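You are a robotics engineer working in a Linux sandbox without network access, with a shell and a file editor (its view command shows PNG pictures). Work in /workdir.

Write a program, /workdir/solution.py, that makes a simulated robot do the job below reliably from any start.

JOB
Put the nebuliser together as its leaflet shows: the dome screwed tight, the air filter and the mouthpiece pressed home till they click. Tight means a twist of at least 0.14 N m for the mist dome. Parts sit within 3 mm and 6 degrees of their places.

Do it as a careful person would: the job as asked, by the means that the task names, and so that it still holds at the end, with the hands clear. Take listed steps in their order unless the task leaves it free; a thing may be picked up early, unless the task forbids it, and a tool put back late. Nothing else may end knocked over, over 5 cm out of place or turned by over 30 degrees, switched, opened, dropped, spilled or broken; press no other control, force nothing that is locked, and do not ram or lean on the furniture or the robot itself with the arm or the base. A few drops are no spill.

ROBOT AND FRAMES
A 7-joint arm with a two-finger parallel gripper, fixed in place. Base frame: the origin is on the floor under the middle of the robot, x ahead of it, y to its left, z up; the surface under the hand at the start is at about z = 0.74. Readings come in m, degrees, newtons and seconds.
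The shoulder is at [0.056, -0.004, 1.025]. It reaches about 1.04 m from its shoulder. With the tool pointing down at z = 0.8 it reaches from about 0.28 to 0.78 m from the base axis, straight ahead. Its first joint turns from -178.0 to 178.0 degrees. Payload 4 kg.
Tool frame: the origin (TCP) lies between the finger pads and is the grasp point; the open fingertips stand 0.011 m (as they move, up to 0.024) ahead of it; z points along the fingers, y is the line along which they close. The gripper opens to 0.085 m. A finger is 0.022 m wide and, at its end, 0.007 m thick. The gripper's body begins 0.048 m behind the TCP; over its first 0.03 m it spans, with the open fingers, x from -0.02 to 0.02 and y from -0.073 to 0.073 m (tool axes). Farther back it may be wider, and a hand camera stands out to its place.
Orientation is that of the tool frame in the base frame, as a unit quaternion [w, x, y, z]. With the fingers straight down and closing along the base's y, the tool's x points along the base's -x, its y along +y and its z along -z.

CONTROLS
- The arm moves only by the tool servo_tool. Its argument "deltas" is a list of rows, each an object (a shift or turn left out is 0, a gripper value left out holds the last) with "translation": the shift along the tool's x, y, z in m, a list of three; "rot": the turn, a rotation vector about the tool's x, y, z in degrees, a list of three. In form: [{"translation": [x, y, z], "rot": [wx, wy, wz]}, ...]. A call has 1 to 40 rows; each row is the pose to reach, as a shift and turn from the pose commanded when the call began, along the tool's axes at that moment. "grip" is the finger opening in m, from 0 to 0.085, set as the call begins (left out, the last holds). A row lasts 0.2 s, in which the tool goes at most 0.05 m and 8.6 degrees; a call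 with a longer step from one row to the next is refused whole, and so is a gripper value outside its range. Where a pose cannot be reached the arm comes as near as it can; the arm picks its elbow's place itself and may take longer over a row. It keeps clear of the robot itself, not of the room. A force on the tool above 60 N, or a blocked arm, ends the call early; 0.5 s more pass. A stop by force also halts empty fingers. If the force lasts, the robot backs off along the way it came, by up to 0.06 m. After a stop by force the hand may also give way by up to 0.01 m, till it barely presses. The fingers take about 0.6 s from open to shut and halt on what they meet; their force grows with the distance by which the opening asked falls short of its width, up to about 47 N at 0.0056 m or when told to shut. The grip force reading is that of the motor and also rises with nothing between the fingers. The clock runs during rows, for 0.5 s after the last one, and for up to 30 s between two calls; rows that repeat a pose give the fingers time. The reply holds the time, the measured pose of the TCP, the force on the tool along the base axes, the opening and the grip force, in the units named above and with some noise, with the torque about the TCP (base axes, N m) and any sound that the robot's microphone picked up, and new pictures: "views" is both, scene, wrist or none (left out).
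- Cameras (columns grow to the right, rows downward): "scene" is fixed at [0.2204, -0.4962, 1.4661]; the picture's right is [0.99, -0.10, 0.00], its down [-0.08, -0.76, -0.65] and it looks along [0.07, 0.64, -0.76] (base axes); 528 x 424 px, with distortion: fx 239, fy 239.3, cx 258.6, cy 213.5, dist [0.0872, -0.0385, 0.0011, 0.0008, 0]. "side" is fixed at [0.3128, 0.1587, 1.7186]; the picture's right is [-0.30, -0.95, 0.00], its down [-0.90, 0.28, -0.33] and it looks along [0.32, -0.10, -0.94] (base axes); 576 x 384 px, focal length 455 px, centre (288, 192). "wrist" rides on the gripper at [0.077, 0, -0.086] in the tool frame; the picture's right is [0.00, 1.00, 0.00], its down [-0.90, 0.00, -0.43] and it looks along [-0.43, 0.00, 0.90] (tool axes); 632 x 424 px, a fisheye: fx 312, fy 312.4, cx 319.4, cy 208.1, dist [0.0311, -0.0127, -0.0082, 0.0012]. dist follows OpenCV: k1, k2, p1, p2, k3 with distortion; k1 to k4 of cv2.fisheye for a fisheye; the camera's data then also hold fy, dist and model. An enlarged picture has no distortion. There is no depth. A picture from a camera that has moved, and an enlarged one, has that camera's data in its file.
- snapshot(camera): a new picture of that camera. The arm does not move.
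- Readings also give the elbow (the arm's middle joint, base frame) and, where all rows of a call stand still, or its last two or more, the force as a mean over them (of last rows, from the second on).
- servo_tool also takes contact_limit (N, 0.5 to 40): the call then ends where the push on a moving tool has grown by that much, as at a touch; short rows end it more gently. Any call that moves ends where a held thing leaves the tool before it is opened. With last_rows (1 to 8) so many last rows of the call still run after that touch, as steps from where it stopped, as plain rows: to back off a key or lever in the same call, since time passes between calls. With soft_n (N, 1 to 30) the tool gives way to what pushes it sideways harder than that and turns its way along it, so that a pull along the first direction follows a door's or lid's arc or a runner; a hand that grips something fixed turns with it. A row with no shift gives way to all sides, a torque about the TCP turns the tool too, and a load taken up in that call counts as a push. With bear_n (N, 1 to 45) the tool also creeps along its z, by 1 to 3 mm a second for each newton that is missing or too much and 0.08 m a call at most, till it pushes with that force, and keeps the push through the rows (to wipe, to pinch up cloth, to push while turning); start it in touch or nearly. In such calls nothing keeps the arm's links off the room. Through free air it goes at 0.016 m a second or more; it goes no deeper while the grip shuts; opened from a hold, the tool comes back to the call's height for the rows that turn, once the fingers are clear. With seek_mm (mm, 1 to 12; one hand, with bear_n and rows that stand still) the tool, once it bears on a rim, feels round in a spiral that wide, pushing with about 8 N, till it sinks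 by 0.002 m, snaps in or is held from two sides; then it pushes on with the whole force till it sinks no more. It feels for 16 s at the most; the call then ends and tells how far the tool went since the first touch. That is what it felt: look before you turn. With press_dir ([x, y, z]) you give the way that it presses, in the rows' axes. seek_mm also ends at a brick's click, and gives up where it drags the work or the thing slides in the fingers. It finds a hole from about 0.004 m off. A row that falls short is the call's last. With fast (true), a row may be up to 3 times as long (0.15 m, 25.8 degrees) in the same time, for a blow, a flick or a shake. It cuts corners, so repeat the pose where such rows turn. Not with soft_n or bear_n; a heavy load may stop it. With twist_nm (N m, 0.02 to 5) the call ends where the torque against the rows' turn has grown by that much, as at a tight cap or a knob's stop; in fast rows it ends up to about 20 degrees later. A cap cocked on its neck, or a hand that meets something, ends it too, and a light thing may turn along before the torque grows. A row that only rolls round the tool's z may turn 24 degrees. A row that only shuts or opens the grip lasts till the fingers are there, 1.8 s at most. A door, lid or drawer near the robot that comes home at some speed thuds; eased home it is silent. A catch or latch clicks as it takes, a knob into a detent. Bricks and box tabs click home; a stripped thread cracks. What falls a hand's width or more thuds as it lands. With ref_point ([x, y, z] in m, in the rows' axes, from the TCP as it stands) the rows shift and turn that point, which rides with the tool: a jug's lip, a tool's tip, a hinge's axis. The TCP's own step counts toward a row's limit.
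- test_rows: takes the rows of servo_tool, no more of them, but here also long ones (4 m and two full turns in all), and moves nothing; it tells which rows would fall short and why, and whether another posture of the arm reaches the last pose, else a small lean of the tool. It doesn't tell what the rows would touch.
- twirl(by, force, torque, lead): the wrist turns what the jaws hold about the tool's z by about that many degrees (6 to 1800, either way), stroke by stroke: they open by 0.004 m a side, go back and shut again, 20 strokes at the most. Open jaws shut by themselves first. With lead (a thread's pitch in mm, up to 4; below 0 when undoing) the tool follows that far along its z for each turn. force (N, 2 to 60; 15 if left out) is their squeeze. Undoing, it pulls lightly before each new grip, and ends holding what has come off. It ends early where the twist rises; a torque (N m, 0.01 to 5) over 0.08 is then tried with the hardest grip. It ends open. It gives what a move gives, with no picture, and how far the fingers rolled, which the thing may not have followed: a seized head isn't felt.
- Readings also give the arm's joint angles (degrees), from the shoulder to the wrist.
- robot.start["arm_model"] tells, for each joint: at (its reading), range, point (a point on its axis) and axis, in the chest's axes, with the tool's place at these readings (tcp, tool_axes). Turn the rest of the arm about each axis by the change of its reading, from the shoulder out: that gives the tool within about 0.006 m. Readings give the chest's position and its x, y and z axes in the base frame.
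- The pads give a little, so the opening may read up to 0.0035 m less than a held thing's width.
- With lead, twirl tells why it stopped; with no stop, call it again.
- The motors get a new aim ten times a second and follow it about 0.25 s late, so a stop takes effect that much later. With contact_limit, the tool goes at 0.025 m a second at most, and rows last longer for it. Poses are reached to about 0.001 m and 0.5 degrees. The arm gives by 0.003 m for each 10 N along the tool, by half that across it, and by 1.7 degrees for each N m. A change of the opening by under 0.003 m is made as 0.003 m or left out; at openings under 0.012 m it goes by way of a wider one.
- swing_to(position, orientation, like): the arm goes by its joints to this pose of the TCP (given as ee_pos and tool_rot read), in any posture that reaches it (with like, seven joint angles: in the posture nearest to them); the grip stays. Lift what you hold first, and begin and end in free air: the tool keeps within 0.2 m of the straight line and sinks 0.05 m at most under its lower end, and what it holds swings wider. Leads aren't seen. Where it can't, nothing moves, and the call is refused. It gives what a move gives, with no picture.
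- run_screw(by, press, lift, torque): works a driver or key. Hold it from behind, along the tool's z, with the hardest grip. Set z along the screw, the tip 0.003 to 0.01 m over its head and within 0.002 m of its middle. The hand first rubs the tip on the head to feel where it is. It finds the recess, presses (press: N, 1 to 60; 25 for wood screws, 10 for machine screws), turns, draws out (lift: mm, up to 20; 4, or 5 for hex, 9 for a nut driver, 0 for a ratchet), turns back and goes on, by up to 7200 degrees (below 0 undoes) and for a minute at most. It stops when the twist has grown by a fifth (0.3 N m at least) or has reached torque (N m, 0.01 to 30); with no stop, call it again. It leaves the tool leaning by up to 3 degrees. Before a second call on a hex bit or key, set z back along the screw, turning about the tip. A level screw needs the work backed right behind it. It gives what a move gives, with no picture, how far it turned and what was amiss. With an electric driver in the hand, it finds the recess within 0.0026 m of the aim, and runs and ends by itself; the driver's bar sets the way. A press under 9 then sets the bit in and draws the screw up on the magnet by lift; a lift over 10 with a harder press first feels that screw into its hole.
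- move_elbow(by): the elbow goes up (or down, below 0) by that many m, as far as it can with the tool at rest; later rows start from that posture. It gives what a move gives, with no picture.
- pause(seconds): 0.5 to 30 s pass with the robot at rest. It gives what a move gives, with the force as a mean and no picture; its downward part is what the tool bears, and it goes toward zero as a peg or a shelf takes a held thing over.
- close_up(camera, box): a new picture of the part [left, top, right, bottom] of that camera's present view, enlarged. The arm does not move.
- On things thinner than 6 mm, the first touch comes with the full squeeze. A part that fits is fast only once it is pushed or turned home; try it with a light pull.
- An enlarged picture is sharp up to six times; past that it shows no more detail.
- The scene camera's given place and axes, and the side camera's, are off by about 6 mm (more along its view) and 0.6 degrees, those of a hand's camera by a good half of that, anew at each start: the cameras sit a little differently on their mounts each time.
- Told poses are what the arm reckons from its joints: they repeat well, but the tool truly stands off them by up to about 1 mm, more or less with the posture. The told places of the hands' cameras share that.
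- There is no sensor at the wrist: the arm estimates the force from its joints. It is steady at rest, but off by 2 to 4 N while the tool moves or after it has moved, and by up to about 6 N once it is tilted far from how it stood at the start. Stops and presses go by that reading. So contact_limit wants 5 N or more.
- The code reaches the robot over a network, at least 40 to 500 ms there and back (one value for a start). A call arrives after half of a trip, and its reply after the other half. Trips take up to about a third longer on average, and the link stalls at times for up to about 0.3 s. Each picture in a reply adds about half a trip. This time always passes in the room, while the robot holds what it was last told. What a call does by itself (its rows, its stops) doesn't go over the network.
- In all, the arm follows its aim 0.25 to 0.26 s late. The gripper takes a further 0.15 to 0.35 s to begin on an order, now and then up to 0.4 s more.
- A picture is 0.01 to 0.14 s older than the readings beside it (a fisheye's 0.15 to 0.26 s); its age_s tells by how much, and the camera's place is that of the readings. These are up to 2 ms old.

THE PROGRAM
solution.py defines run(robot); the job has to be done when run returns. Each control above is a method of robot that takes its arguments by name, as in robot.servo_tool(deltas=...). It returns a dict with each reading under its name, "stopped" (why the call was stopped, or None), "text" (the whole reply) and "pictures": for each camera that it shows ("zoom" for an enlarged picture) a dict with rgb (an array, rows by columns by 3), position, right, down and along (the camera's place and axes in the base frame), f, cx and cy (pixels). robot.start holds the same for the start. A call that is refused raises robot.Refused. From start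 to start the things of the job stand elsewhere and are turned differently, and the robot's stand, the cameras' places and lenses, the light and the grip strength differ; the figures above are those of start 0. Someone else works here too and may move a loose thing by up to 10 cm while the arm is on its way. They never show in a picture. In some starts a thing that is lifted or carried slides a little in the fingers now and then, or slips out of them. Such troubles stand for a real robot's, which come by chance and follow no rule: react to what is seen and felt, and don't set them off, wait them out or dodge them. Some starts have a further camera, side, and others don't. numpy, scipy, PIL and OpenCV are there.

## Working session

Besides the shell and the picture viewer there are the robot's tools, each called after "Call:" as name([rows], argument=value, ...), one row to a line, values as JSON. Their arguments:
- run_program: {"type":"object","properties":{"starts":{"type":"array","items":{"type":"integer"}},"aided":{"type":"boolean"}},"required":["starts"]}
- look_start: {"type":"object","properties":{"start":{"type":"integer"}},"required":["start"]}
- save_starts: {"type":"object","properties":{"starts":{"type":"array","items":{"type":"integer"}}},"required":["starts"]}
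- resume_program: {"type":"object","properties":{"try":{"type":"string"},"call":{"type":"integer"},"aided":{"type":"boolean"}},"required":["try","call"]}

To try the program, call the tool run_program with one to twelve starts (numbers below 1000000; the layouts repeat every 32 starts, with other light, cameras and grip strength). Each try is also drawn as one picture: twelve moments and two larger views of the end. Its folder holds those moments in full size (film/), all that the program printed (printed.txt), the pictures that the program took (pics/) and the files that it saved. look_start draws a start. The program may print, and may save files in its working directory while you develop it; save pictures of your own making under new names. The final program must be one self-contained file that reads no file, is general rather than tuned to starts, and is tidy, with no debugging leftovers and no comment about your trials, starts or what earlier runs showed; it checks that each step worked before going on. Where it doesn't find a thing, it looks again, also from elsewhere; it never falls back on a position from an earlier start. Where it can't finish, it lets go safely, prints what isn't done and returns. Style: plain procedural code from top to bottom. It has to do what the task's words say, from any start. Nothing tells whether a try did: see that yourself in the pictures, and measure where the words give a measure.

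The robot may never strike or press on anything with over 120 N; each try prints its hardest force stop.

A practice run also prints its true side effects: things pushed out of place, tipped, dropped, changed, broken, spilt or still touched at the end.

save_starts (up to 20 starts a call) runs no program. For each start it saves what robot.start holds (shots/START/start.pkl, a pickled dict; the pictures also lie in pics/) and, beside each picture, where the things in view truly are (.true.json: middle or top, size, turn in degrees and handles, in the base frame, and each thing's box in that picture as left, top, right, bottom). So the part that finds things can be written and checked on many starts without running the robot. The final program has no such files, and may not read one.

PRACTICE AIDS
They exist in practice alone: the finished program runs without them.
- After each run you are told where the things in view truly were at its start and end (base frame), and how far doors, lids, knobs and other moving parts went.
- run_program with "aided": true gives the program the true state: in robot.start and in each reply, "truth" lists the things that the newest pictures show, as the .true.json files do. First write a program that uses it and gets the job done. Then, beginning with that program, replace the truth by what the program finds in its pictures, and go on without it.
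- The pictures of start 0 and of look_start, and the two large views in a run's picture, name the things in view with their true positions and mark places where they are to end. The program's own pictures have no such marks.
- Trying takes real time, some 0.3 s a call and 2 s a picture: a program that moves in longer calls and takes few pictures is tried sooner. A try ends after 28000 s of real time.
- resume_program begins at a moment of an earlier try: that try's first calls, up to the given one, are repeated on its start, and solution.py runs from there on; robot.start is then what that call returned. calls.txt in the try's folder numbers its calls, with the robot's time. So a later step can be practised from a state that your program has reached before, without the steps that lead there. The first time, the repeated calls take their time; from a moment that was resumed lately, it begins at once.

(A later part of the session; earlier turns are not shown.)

View /workdir/runs/053_start111/film.png

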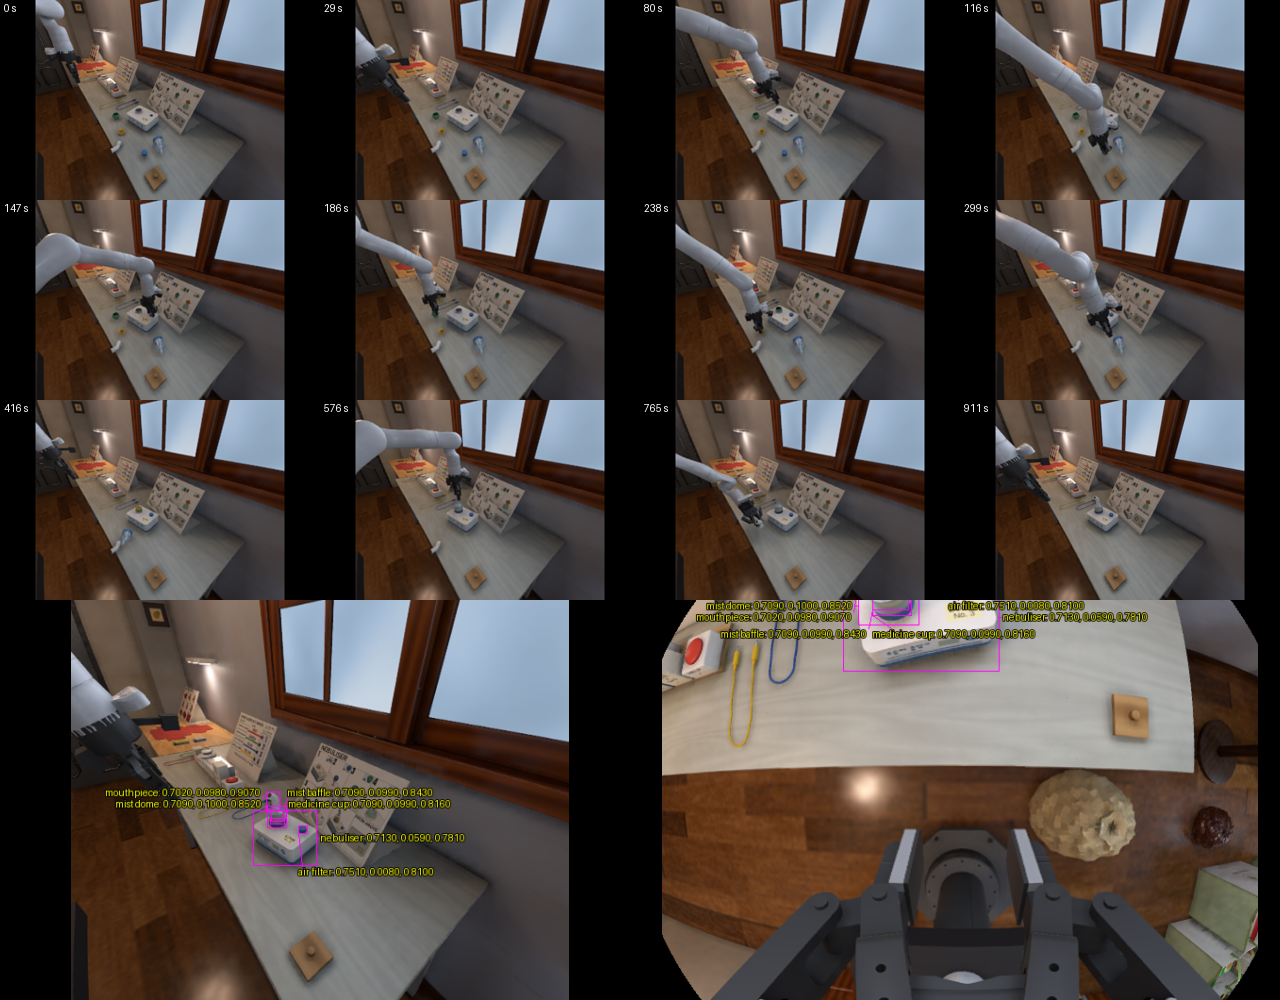

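View /workdir/runs/053_start112/film.png

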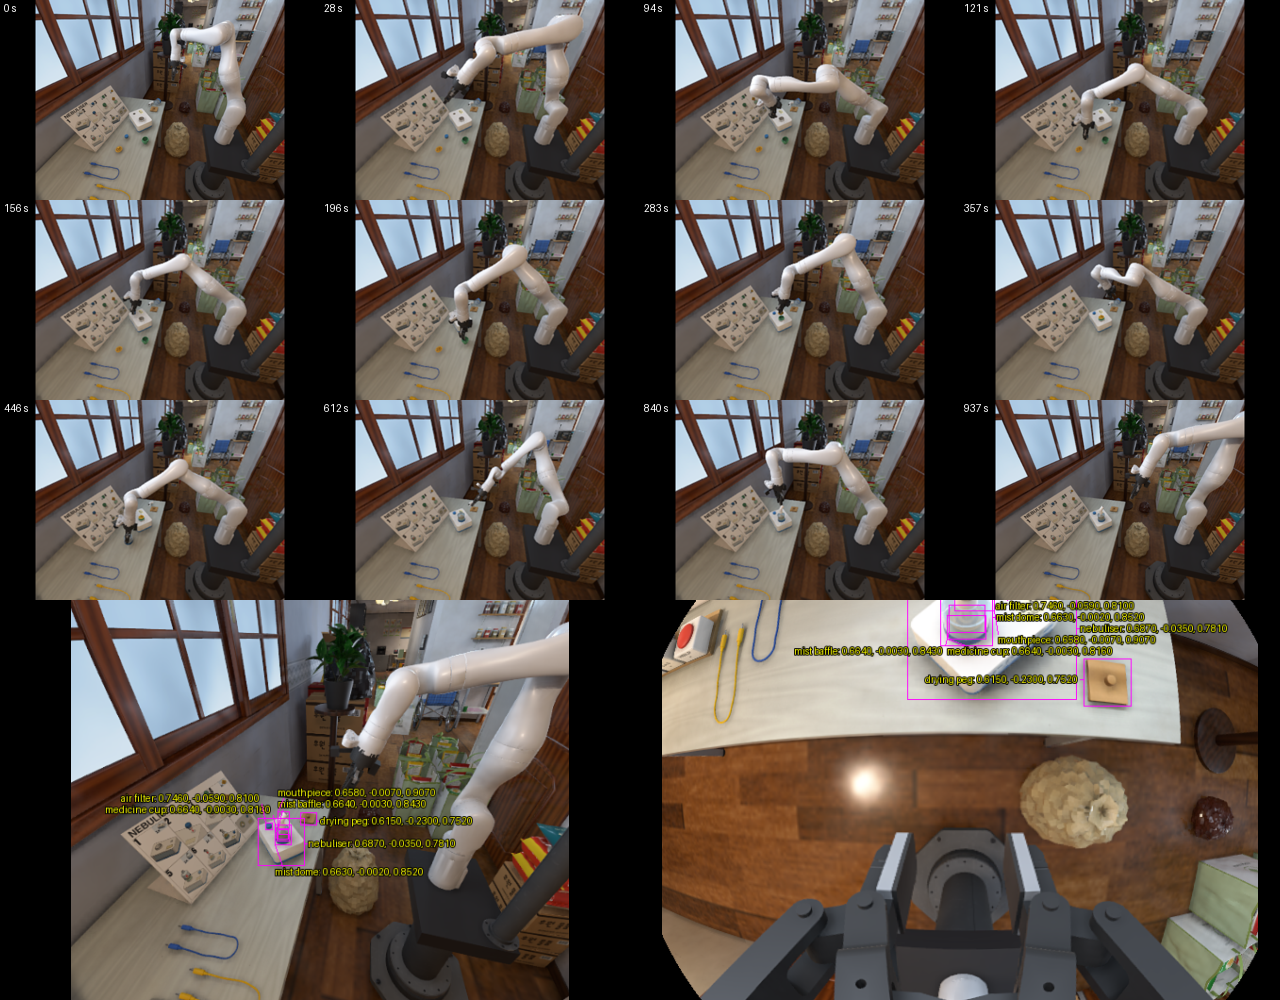

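```bash
cd /workdir && sed -n 520,1060p solution.py
```

```text
            tried.append((votes.max(), shift((*offset, 0)) @ pose))
        peaks += best_first(tried)[:3]
    return [slide(view, thing, pose, 3 * cell) for _, pose in best_first(peaks)[:14]]


def aligned_on(view, thing, pose):
    """The view, shifted by the little that the arm may be off, to show a thing at this pose."""
    seen = fit([view], thing, pose, (0.4, 0.4, 0.4, 1e-4, 1e-4, 1e-4), 2.5 * MM)
    return dict(view, tool=pose @ inverse(seen) @ view["tool"])


def score(views, name, pose):
    thing = SHAPES[name]
    return np.mean([agreement(aligned_on(view, thing, pose) if len(views) > 1 else view, thing, pose)
                    for view in views])


def search(views, name, centre, radius, floor):
    """Look for a thing at rest on a floor within radius of centre. Gives (score, pose), best first."""
    thing = SHAPES[name]
    covered = [other for other in ("leaflet", "nebuliser") if other in world["poses"] and other != name]
    found = []
    for view in views:
        for pose in guesses(view, name, thing["rests"], centre, radius, floor, covered if floor == TABLE else []):
            pose = settle(views, thing, pose, floor, 4 * MM)
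            found.append((score(views, name, pose), pose))
    found = best_first(found)
    poses = [settle(views, thing, pose, floor) for _, pose in found[:3]]
    return best_first(found + [(score(views, name, pose), pose) for pose in poses])


def search_askew(views, name, centre, top):
    """Look near centre for a part that leans any way, at any height up to top."""
    thing = SHAPES[name]
    ups = [leaning(polar, heading) for polar in range(0, 181, 15 if thing["round"] else 30)
           for heading in ([0] if thing["round"] else span(0, 360, 30 / (np.sin(np.radians(polar)) + 0.01))[1:])]
    found = []
    for view, other in zip(views, views[::-1]):
        eye, soft = camera(view)[:3, 3], softened(other, 2)
        for floor in TABLE + np.arange(0, top - TABLE + 0.015, 0.03):
            spot = eye + (centre - eye) * (floor + thing["middle"][2] - eye[2]) / (centre[2] - eye[2])
            for pose in guesses(view, name, ups, spot, 0.04, floor, []):
                depths = np.outer(span(-20, 20, 1) * MM, unit(place(pose, thing["middle"]) - eye))
                pose = shift(depths[votes_for(soft, thing, pose, depths).argmax()]) @ pose
                pose = fit(views, thing, pose, (10, 10, 10, 15, 15, 15), 4 * MM)
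                found.append((score(views, name, pose), pose))
    poses = [fit(views, thing, pose, (10, 10, 10, 15, 15, 15)) for _, pose in best_first(found)[:4]]
    return best_first([(score(views, name, pose), pose) for pose in poses])


def search_leaflet(view):
    """The leaflet stands at the back of the table and faces the robot. Gives (score, pose)."""
    leaflet = SHAPES["leaflet"]
    soft = softened(view, 3)
    moves = grid(span(0.55, 1.0, 0.006), span(-0.25, 0.25, 0.006), [TABLE])
    peaks = []
    for heading in span(-120, -60, 2.5):
        pose = shift((0.8, 0, 0)) @ turn(Z * heading)
        votes = votes_for(soft, leaflet, shift(Z * TABLE) @ pose, moves - (0.8, 0, TABLE))
        peaks.append((votes.max(), shift(moves[votes.argmax()]) @ turn(Z * heading)))
    pose = settle([view], leaflet, max(peaks, key=lambda peak: peak[0])[1], TABLE, 8 * MM)
    return max(peak[0] for peak in peaks), pose


def map_table(views):
    """Map the cells in which some view shows bare table, and how far each is from the table's edge."""
    points = grid(*[corner + (np.arange(count) + 0.5) * CELL for corner, count in zip(MAP_CORNER, MAP_SIZE)],
                  [TABLE])
    plain = np.zeros(MAP_SIZE, np.uint8)
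    for view in views:
        soft = softened(view, 2)
        smooth = np.hypot(soft["du"], soft["dv"]).max(2) < 0.03
        bare = smooth & (likeness(soft["light"], "w") > 0.4) & (uncovered(view, []) > 0)
        plain |= sample(bare.astype(np.float32), project(view, points).reshape(*MAP_SIZE, 2)) > 0.9
    patches = cv2.connectedComponents(plain, connectivity=4)[1]
    areas = np.bincount(patches.ravel(), plain.ravel())
    plain &= areas[patches] > areas.max() / 5
    table = cv2.fillConvexPoly(0 * plain, cv2.convexHull(cv2.findNonZero(plain)), 1)
    world.update(plain=plain > 0, inland=cv2.distanceTransform(table, cv2.DIST_L2, 5) * CELL)


def calibrate(views):
    """Find where the hand camera truly sits, from close-ups of the finger pads."""
    world["mount"] = MOUNT
    views = [dict(view, tool=np.eye(4), shape=pad_edges(view["opening"])) for view in views]
    moves = grid(span(-7, 7, 0.5), span(-7, 7, 0.5), span(-12, 12, 1)) @ MOUNT[:3, :3].T * MM
    votes = sum(votes_for(view, view["shape"], np.eye(4), moves) for view in views)
    error = fit(views, views[0]["shape"], shift(moves[votes.argmax()]), (9, 9, 9, 0.25, 0.25, 0.25), MM)
    world["mount"] = inverse(error) @ MOUNT


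# ---------------------------------------------------------------- planning

SHOULDER = np.array([0.057, 0, 1.025])
DOWN = np.diag([1.0, -1, -1, 1])
CELL = 2 * MM
MAP_CORNER = np.array([0.1, -0.8])
MAP_SIZE = (500, 750)
GAPS = (8 * MM, 4 * MM)


def end_to_end(degrees):
    """The hold across both ends of the mouthpiece, closing along this tangent of its bend."""
    frame = bend(degrees) @ turn(Y * 90) @ turn(Z * 90)
    hull = place(inverse(frame), SHAPES["mouthpiece"]["hull"])
    ends = hull[[hull[:, 1].argmin(), hull[:, 1].argmax()]]
    return frame @ shift(ends.mean(0)), -5, 5, np.ptp(ends[:, 1]) / MM, 180, 4 + abs(degrees - 23.5) / 10


# Where the pads may close: a frame, the stretch of its z axis and the width there (mm),
# the step of the turns round that axis, and a cost. Parts that click are seated by their first hold.
HOLDS = {
    "air filter": [(np.eye(4), 14, 27, 27.2, 15, 0), (np.eye(4), 0, 14, 19.6, 15, 2)],
    "medicine cup": [(np.eye(4), 28, 40, 42, 15, 0)],
    "mist baffle": [(np.eye(4), 9, 27, 12.8, 15, 0), (np.eye(4), 7, 9, 44, 15, 3)],
    "mist dome": [(np.eye(4), 0, 51, 58.6, 15, 0), (np.eye(4), 65, 81, 19.2, 15, 2)],
    "mouthpiece": [(np.eye(4), 0, 20, 25.8, 15, 0), (bend(47), 0, 24, 24.6, 15, 0.5),
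                   *[end_to_end(23.5 + degrees) for degrees in (-14, -7, 0, 7, 14)]],
}
# The hold across the mouthpiece's neck, by which it is pressed home.
NECK = (turn(Z * 90), 20, 32, 23, 180, 0)


def solid(boxes, step):
    """Points on the faces of boxes."""
    faces = []
    for low, high in boxes:
        points = grid(*[span(a, b, step) for a, b in zip(low, high)])
        faces.append(points[(np.isclose(points, low) | np.isclose(points, high)).any(1)])
    return np.concatenate(faces)


BODY = np.concatenate([solid([[(-20, -70, -90), (20, 70, -48)], [(56, -21, -107), (98, 21, -65)],
                              [(30, -46, -175), (72, 46, -135)]], 14),
                       *[ring(41 if z > -135 else 47, z, 15) for z in span(-64, -360, 16)]]) * MM


def fingers(width, gap):
    """Points on the fingers as they close by gap a side onto a width, all but the last cell of the map."""
    boxes = finger_boxes(width + 2 * CELL)
    boxes[:4, 1, 1] += gap - CELL
    boxes[4:, 0, 1] -= gap - CELL
    return np.r_[solid(boxes[[0, 4]], 5.5 * MM), solid(np.delete(boxes, [0, 4], 0), 9 * MM)]


def cells(points):
    index = ((points[..., :2] - MAP_CORNER) / CELL).astype(int)
    return index[..., 0].clip(0, MAP_SIZE[0] - 1), index[..., 1].clip(0, MAP_SIZE[1] - 1)


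def map_heights(without=None):
    """Height maps of all known things, grown by margins (mm). Beyond the surveyed part of
    the table everything counts as tall."""
    heights = np.full(MAP_SIZE, TABLE + 0.27, np.float32)
    (x0, x1), (y0, y1) = cells(np.array([(0, -0.7), (1.04, 0.52)]))
    heights[x0:x1, y0:y1] = TABLE
    for name, pose in world["poses"].items():
        if name != without:
            points = place(pose, SHAPES[name]["hull"])
            np.maximum.at(heights, cells(points), points[:, 2])
    world["heights"] = {margin: cv2.dilate(heights, disc(margin + 1)) for margin in (2, 6, 12, 26)}


def clearance(tools, points, margin):
    """For each tool pose, the least height of its points over the map."""
    lowest = [np.zeros(0)]
    for start in range(0, len(tools), 200):
        placed = place(tools[start:start + 200], points)
        lowest.append((placed[..., 2] - world["heights"][margin][cells(placed)]).min(1))
    return np.concatenate(lowest)


def tightness(tools, width, back):
    """For open fingers going in to each pose from so far back: 0 with room to spare,
    1 with little room, 2 with none."""
    levels = np.full(len(tools), 2)
    chosen = np.arange(len(tools))
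    for level, finger_margin, body_margin in ((1, 2, 6), (0, 6, 12)):
        for points, margin, over in ((fingers(width, GAPS[level]), finger_margin, 1.5 * MM),
                                     (BODY, body_margin, body_margin * MM)):
            for share in (0, 0.5, 1):
                chosen = chosen[clearance(tools[chosen], points - Z * share * back, margin) > over]
        levels[chosen] = level
    return levels


def arm_at(tools):
    """Wrist and elbow for tool poses, with the elbow as high as it goes."""
    wrist = tools[..., :3, 3] - 0.3095 * tools[..., :3, 2]
    reach = wrist - SHOULDER
    length = np.linalg.norm(reach, axis=-1, keepdims=True)
    cosine = np.clip((0.3143 ** 2 + length ** 2 - 0.4208 ** 2) / (2 * 0.3143 * length), -1, 1)
    under = np.cross(unit(np.cross(Z, reach)), unit(reach))
    return wrist, wrist - 0.3143 * (unit(reach) * cosine + under * np.sqrt(1 - cosine ** 2))


def awkwardness(tools):
    """How near the arm comes to the ends of its joints; 10 and more is too near, or too low."""
    wrist, elbow = arm_at(tools)
    length, side = np.linalg.norm(wrist - SHOULDER, axis=-1), unit(np.cross(Z, wrist - SHOULDER))
    hinge, bent = np.cross(wrist - elbow, tools[..., :3, 2]), angle(wrist - elbow, tools[..., :3, 2])
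    strains = np.array([(length - 0.62) / 0.105, (0.36 - length) / 0.11, (bent - 85) / 27, (35 - bent) / 25,
                        (angle(hinge, side) - 60) / 70, (angle(hinge, -tools[..., :3, 1]) - 40) / 120,
                        (28 - angle(elbow - SHOULDER, Z)) / 29])
    forearm = np.array([wrist + share * (elbow - wrist) + aside * side
                        for share in (0.2, 0.35, 0.5) for aside in (-0.04, 0, 0.04)])
    low = (forearm[..., 2] < world["heights"][26][cells(forearm)] + 0.06).any(0)
    return (np.maximum(strains, 0) ** 2).sum(0) + 10 * (strains > 1).sum(0) + 10 * low


def tilt_of(tools):
    return angle(tools[..., :3, 2], -Z)


def load_of(name, grasp):
    return place(inverse(grasp), SHAPES[name]["hull"][::5])


def way_back(name, grasp, width):
    """How far back from a grasp the fingertips are clear of the whole part."""
    return max(fingertips(width) - load_of(name, grasp)[:, 2].min() + 20 * MM, 45 * MM)


def raised(tools, opening, load=np.zeros((0, 3))):
    """The tool poses, lifted so that the hand passes well over everything, and the load
    does even if it slides down."""
    tools = np.array(tools)
    lift = 22 * MM - clearance(tools, np.r_[BODY, solid(finger_boxes(opening), 20 * MM)], 26)
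    if len(load):
        lift = np.maximum(lift, 34 * MM - clearance(tools, load, 26))
    tools[:, 2, 3] += np.maximum(lift, 0)
    return tools


def route(start, end, opening, load=np.zeros((0, 3))):
    """Tool poses from start to end: straight up, over all that stands between, straight down."""
    ends = []
    for tool in (start, end):
        lean = turn_onto(-Z, tool[:3, 2])
        ends.append(np.r_[tool[:3, 3], turn_of(lean), turn_of(inverse(lean) @ tool @ DOWN)[2]])
    options = []
    for winding in (-360, 0, 360):
        change = ends[1] - ends[0] + np.eye(7)[6] * winding
        steps = max(np.linalg.norm(change[:3]) / 0.025, np.linalg.norm(change[3:]) / 6, 1)
        tools = np.array([shift(between[:3]) @ turn(between[3:6]) @ turn(Z * between[6]) @ DOWN
                          for between in ends[0] + np.outer(span(0, 1, 1 / steps), change)])
        options.append((-awkwardness(tools).max() - steps / 20, tools))
    tools = raised(best_first(options)[0][1], opening, load)
    heights = tools[:, 2, 3]
    tools[:, 2, 3] = np.minimum(np.maximum.accumulate(heights), np.maximum.accumulate(heights[::-1])[::-1])
    return np.array([start, tools[0], *tools, tools[-1], end])


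def grasps(name, pose, aim, hold):
    """The ways of taking a part by one hold that suit both its pose and the aim, as (cost, grasp)."""
    frame, low, high, width, spin_step, hold_cost = hold
    tip = fingertips(width * MM)
    corners = np.concatenate([grid(*box.T) for box in finger_boxes(width * MM + 2 * GAPS[0])])
    corners += Z * (tip - corners[:, 2].max())
    spots = grid(span(-20, 20, 2), [0], span(-36, 16, 1.5)) * MM + Z * tip
    stretch = np.outer(span(low, high, 1) - (low + high) / 2, Z) * MM
    middle = frame @ shift(Z * MM * (low + high) / 2)
    spins = np.array([middle @ turn(Z * spin) for spin in range(0, 360, spin_step)])
    found = []
    for lean, centred in [(lean, centred) for lean in range(-180, 180, 5) for centred in spins @ turn(Y * lean) @ DOWN]:
        ends = np.array([pose, aim["poses"][0]]) @ centred
        tilts = tilt_of(ends)
        if tilts[0] > 70 or tilts[1] > aim["steepest"] or abs(ends[0, 2, 1]) > 0.5 or awkwardness(ends[0]) > 10:
            continue
        line = place(DOWN @ turn(Y * -lean), stretch) + spots[:, None] - Z * tip
        on_pad = (np.abs(line[..., 0]) < 9.6 * MM) & (np.abs(line[..., 2] + 18.5 * MM) < 17 * MM)
        cover = on_pad.sum(1) / min(len(stretch), 22)
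        off_centre = (line[..., 0] * on_pad).sum(1) / np.maximum(on_pad.sum(1), 1) / (8 * MM)
        costs = (hold_cost + 3 * np.maximum(1 - cover, 0) + off_centre ** 2 + ((tilts / 55) ** 2).sum()
                 + 8 * ends[0, 2, 1] ** 2 + ((spots[:, 2] - tip + 14 * MM) / (40 * MM)) ** 2)
        hull = place(inverse(centred), SHAPES[name]["hull"][::2])
        fits = (cover > 0.35) & (hull[:, 2].min() + spots[:, 2] > -44 * MM)
        for end, floor in zip(ends, (TABLE, aim["floor"])):
            fits &= place(end, corners)[:, 2].min() - spots @ end[2, :3] > floor + 2 * MM
        chosen = np.flatnonzero(fits)
        x, _, z = (hull[np.abs(hull[:, 1]) > (width / 2 + 0.4) * MM, None] + spots[chosen]).T
        struck = (np.abs(x) < 13 * MM) & (z < tip + 1.5 * MM) | (np.abs(x) < 22 * MM) & (z < tip - 38 * MM)
        chosen = chosen[~struck.any(1)]
        chosen = chosen[np.argsort(costs[chosen])]
        _, firsts = np.unique(spots[chosen] // (4 * MM), axis=0, return_index=True)
        found += [(costs[index], centred @ shift(-spots[index])) for index in chosen[np.sort(firsts)[:5]]]
    return sorted(found, key=lambda option: option[0])[:1200]


def placings(name, aim, options, width):
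    """For (cost, grasp) options, the best pairs with the aim's poses, as (cost, grasp, pose, gap)."""
    tools = aim["poses"] @ np.array([grasp for _, grasp in options])[:, None]
    strain = awkwardness(tools) + awkwardness(shift(Z * 0.05) @ tools)
    costs = np.array([cost for cost, _ in options])[:, None] + aim["costs"] + strain / 2
    order = np.argsort(costs, axis=None)
    order = order[strain.flat[order] < 10][:2000]
    back = max(way_back(name, grasp, width) for _, grasp in options)
    found = []
    for start in range(0, len(order), 200):
        rows, columns = np.unravel_index(order[start:start + 200], costs.shape)
        for row, column, level in zip(rows, columns, tightness(tools[rows, columns], width, back)):
            if level < 2:
                found.append((costs[row, column] + level, options[row][1], aim["poses"][column], GAPS[level]))
        if len(found) > 100:
            break
    return sorted(found, key=lambda item: item[0])


def moves(name, pose, aim):
    """Ways to bring a part from its pose to the aim, best first, as (cost, pose, grasp, width, end pose).
    A round part that stands can be laid down toward any side."""
    laid_down = SHAPES[name]["round"] and abs(pose[2, 2]) > 0.95 > abs(aim["poses"][0, 2, 2])
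    found = []
    for pose in [pose @ turn(Z * spin) for spin in range(0, 360, 20 if laid_down else 360)]:
        for hold in aim["holds"]:
            width = hold[3] * MM
            options = grasps(name, pose, aim, hold)
            if not options:
                continue
            tools = pose @ np.array([grasp for _, grasp in options])
            back = max(way_back(name, grasp, width) for _, grasp in options)
            strain = awkwardness(tools) + awkwardness(tools @ shift(-Z * back))
            levels = np.full(len(tools), 2)
            levels[strain < 10] = tightness(tools[strain < 10], width, back)
            options = [(cost + effort / 2 + 1.5 * level, grasp)
                       for (cost, grasp), effort, level in zip(options, strain, levels) if level < 2]
            if options:
                options = sorted(options, key=lambda option: option[0])[:150]
                found += [(cost, pose, grasp, width, end)
                          for cost, grasp, end, _ in placings(name, aim, options, width)]
    return sorted(found, key=lambda item: item[0])


def exposure(start, ends):
    """The lengths of straight carries, weighted by how easily a fall would end over the table's edge."""
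    way = cells(start[:2] + (ends - start[:2])[:, None] * span(0, 1, 0.07)[:, None])
    drop = world["heights"][26][way] - TABLE + 0.06
    return (0.05 + np.exp(-world["inland"][way] / drop).mean(1)) * np.linalg.norm(ends - start[:2], axis=1)


def alike(name, pose, other):
    axes = [2] if SHAPES[name]["round"] else [0, 2]
    return (np.linalg.norm(middle_of(name, pose) - middle_of(name, other)) < 0.05
            and angle(pose[:3, axes].T, other[:3, axes].T).max() < 50)


def table_aim(name, up):
    """The aim of putting a part on a bare place of the table with this side up, on its way to its seat."""
    thing = SHAPES[name]
    bare = (world["plain"] & (world["heights"][2] < TABLE + MM)).astype(np.uint8)
    room = cv2.distanceTransform(bare, cv2.DIST_L2, 5) * CELL
    spots = grid(span(0.35, 0.75, 0.01), span(-0.4, 0.4, 0.01))
    needed = np.linalg.norm(place(resting(thing, up, 0, Z, TABLE), thing["hull"])[:, :2], axis=1).max() + 0.012
    spots = spots[(room[cells(spots)] > needed) & (np.abs(np.linalg.norm(spots, axis=1) - 0.59) < 0.14)]
    start = middle_of(name, world["poses"][name]) if name in world["poses"] else world["tool"][:3, 3]
    drawbacks = (40 * np.maximum(needed + 0.05 - room[cells(spots)], 0)
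                 + 25 * (exposure(start, spots) + exposure(seat_of(name)[:3, 3], spots)))
    poses, costs, taken = [], [], np.zeros((0, 2))
    for drawback, spot in sorted(zip(drawbacks, spots), key=lambda item: item[0]):
        if len(taken) == 10 or (np.linalg.norm(taken - spot, axis=1) < 0.06).any():
            continue
        taken = np.r_[taken, [spot]]
        for heading in range(0, 360, 15):
            pose = resting(thing, up, heading, spot, TABLE)
            # The next grasp is easiest if a part lies across the arm's reach, or stands as on its seat.
            radial = abs(pose[:2, 2] @ unit(spot))
            turned = 0 if thing["round"] else pose[2, 2] * angle(pose[:3, 0], seat_of(name)[:3, 0])
            stuck = sum(alike(name, pose, other) for other in world["dead ends"])
            poses.append(pose)
            costs.append(drawback + 8 * radial ** 2 + max(turned, 0) / 90 + 6 * stuck)
    return {"poses": np.array(poses), "costs": np.array(costs), "holds": HOLDS[name], "floor": TABLE,
            "steepest": 75, "home": False}


def viewpoints(spot, taken):
    """Tool poses from which to look closely at a spot, best first, apart from the views taken."""
    sight = leaning(-13)
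    tools, sights, costs = [], [], []
    for heading, lean, roll, distance in grid(range(0, 360, 45), (0, 15, 30, 45), (-70, 0, 70), (0.24, 0.32)):
        tool = (turn_onto(X, spot * (1, 1, 0)) @ turn(Z * heading) @ turn(Y * lean)
                @ turn(Z * (roll - heading)) @ DOWN)
        sights.append(tool[:3, :3] @ sight)
        tools.append(shift(spot - place(tool, MOUNT[:3, 3] + distance * sight)) @ tool)
        costs.append(distance * 10 + (angle(sights[-1], -Z) / 30) ** 2 + abs(roll) / 200)
    tools, sights = np.array(tools), np.array(sights)
    rays = spot - sights[:, None] * span(0.04, 0.2, 0.01)[:, None]
    costs += awkwardness(tools) + 3 * (rays[..., 2] < world["heights"][12][cells(rays)]).any(1)
    costs += 20 * (raised(tools, 0.085)[:, 2, 3] > tools[:, 2, 3])
    for view in taken:
        costs += np.maximum(30 - angle(sights, spot - camera(view)[:3, 3]), 0) / 4
    return tools[np.argsort(costs)[:12]]


# ---------------------------------------------------------------- the arm

HOME = shift((0.43, 0, 1.08)) @ turn(Y * -20) @ DOWN
HOME_JOINTS = [0, 0, 0, 100, 0, 60, 0]


def note(reply):
    """Keep what a reply tells about the arm."""
    tool = shift(reply["ee_pos"])
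    tool[:3, :3] = Rotation.from_quat(np.roll(reply["tool_rot"], -1)).as_matrix()
    world.update(tool=tool, opening=reply["width"], elbow=reply["elbow"], joints=reply["joint angles"])
    if "left the tool" in (reply.get("stopped") or ""):
        world["slipped"] = True
    if "snap" in reply.get("text", ""):
        world["fast"] = True
    return reply


def rows_to(tools):
    steps = inverse(world["tool"]) @ np.array(tools)
    return [{"translation": step[:3, 3].tolist(), "rot": turn_of(step).tolist()} for step in steps]


def between(start, end, step):
    """Poses on the straight way from start to end, the end included."""
    move, twist = end[:3, 3] - start[:3, 3], turn_of(inverse(start) @ end)
    count = int(max(np.linalg.norm(move) / step, np.linalg.norm(twist) / 7)) + 1
    return [shift(move * share) @ start @ turn(twist * share) for share in np.arange(1, count + 1) / count]


def follow(robot, path, step=0.035, **options):
    """Move through the poses of a path and come to rest. Tells why it stopped short, if it did."""
    tools = [tool for start, end in zip([world["tool"], *path], path) for tool in between(start, end, step)]
    while tools:
        count = 16 if len(tools) > 19 else 19
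        batch, tools = tools[:count], tools[count:]
        batch += [] if tools else batch[-1:] * 3
        batch = between(world["tool"], batch[0], 0.045)[:-1] + batch
        reply = note(robot.servo_tool(deltas=rows_to(batch), **options))
        if reply["stopped"]:
            return reply["stopped"]
    return None


def in_reach(robot, path):
    picked = np.linspace(0, len(path) - 1, min(len(path), 40)).round().astype(int)
    return "would fall short" not in robot.test_rows(deltas=rows_to(np.array(path)[picked]))


def distance_to(tool):
    return np.linalg.norm(tool[:3, 3] - world["tool"][:3, 3])


def mend_posture(robot):
    """Start afresh if the elbow has wandered to the side or behind the shoulder, or if the wrist
    has flipped over and the hand is empty."""
    joints = world["joints"]
    if joints[1] < -12 or abs(joints[2]) > 75 or (joints[5] < 0 and not world["held"]):
        swing_home(robot)


def travel(robot, end, load=np.zeros((0, 3))):
    """Go to a pose by way of free air, keeping the elbow up. True if the tool got there."""
    mend_posture(robot)
    if not in_reach(robot, route(world["tool"], end, world["opening"], load)):
        swing_home(robot)
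    path = route(world["tool"], end, world["opening"], load)
    for leg in np.array_split(path[1:-1], len(path) // 16 + 1):
        if follow(robot, leg):
            return False
        sag = arm_at(world["tool"])[1][2] - world["elbow"][2]
        if sag > 0.06:
            note(robot.move_elbow(by=min(sag - 0.01, 0.3)))
    if distance_to(end) > 2 * MM:
        follow(robot, [end], 0.01, contact_limit=12)
    return distance_to(end) < 6 * MM


def creep(robot, end, limit, slow=14 * MM):
    """Go straight to a pose, slowly over the last stretch, unless the tool touches something first."""
    near = shift((world["tool"] - end)[:3, 3] * slow / max(distance_to(end), slow)) @ end
    return follow(robot, between(world["tool"], near, 5 * MM) + between(near, end, 1.5 * MM), contact_limit=limit)


def set_fingers(robot, opening):
    note(robot.servo_tool(deltas=[{}], grip=float(np.clip(opening, 0, 0.085))))
    note(robot.servo_tool(deltas=[{}, {}]))
    world["slipped"] = False


def swing_home(robot):
    """Rise, then take the posture that all plans start from."""
    above = world["tool"].copy()
    above[2, 3] = max(above[2, 3], 1.12)
    follow(robot, [above])
    orientation = np.roll(Rotation.from_matrix(HOME[:3, :3]).as_quat(), 1)
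    try:
        note(robot.swing_to(position=HOME[:3, 3].tolist(), orientation=orientation.tolist(), like=HOME_JOINTS))
    except robot.Refused:
        follow(robot, [shift(Z * 0.04) @ HOME, HOME])


def close_up(robot, box):
    picture = robot.close_up(camera="wrist", box=[int(edge) for edge in box])["pictures"]["zoom"]
    view = make_view(picture, world["tool"][:3, 3], world["opening"])
    world["tool"] = view["tool"]
    return view


def look_at(robot, spot, radius):
    """A close-up that shows everything within radius of a spot."""
    lens = world["lens"]
    seen = place(inverse(world["tool"] @ world["mount"]), spot)
    pixel = (lens["cx"], lens["cy"]) + lens["f"] * np.radians(angle(seen, Z)) * unit(seen[:2])
    half = np.clip(lens["f"] * radius / np.linalg.norm(seen), 53, 180)
    pixel = np.clip(pixel, half, np.array(lens["rgb"].shape[1::-1]) - half)
    return close_up(robot, [*(pixel - half), *(pixel + half)])


# ---------------------------------------------------------------- finding things

SURVEYS = [[(x, y, 20) for x, y in ((0.43, 0), (0.43, -0.28), (0.63, -0.28), (0.63, 0), (0.63, 0.28), (0.43, 0.28))],
           [(x, y, 12) for x, y in ((0.48, 0.13), (0.45, 0.38), (0.62, 0.36), (0.68, 0.13), (0.68, -0.13),
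                                    (0.62, -0.36), (0.45, -0.38), (0.48, -0.13))]]


def overhead(x, y, tilt, height=1.08):
    return shift((x, y, height)) @ turn(Y * -tilt) @ DOWN


def middle_of(name, pose):
    return place(pose, SHAPES[name]["middle"])


def on_nebuliser(name, pose):
    return name in PARTS and "nebuliser" in world["poses"] and middle_of(name, pose)[2] > TABLE + 0.06


def set_pose(name, pose):
    """Record where a thing is; what lies on the nebuliser goes along with it."""
    poses = world["poses"]
    if SHAPES[name]["round"] and abs(pose[2, 2]) < 0.99:
        up = pose[2, :3]
        pose = pose @ turn(Z * np.degrees(np.arctan2(up[1], up[0])))
    if name == "nebuliser":
        poses.update({part: pose @ inverse(poses[name]) @ poses[part]
                      for part in poses if on_nebuliser(part, poses[part])})
    poses[name] = pose
```

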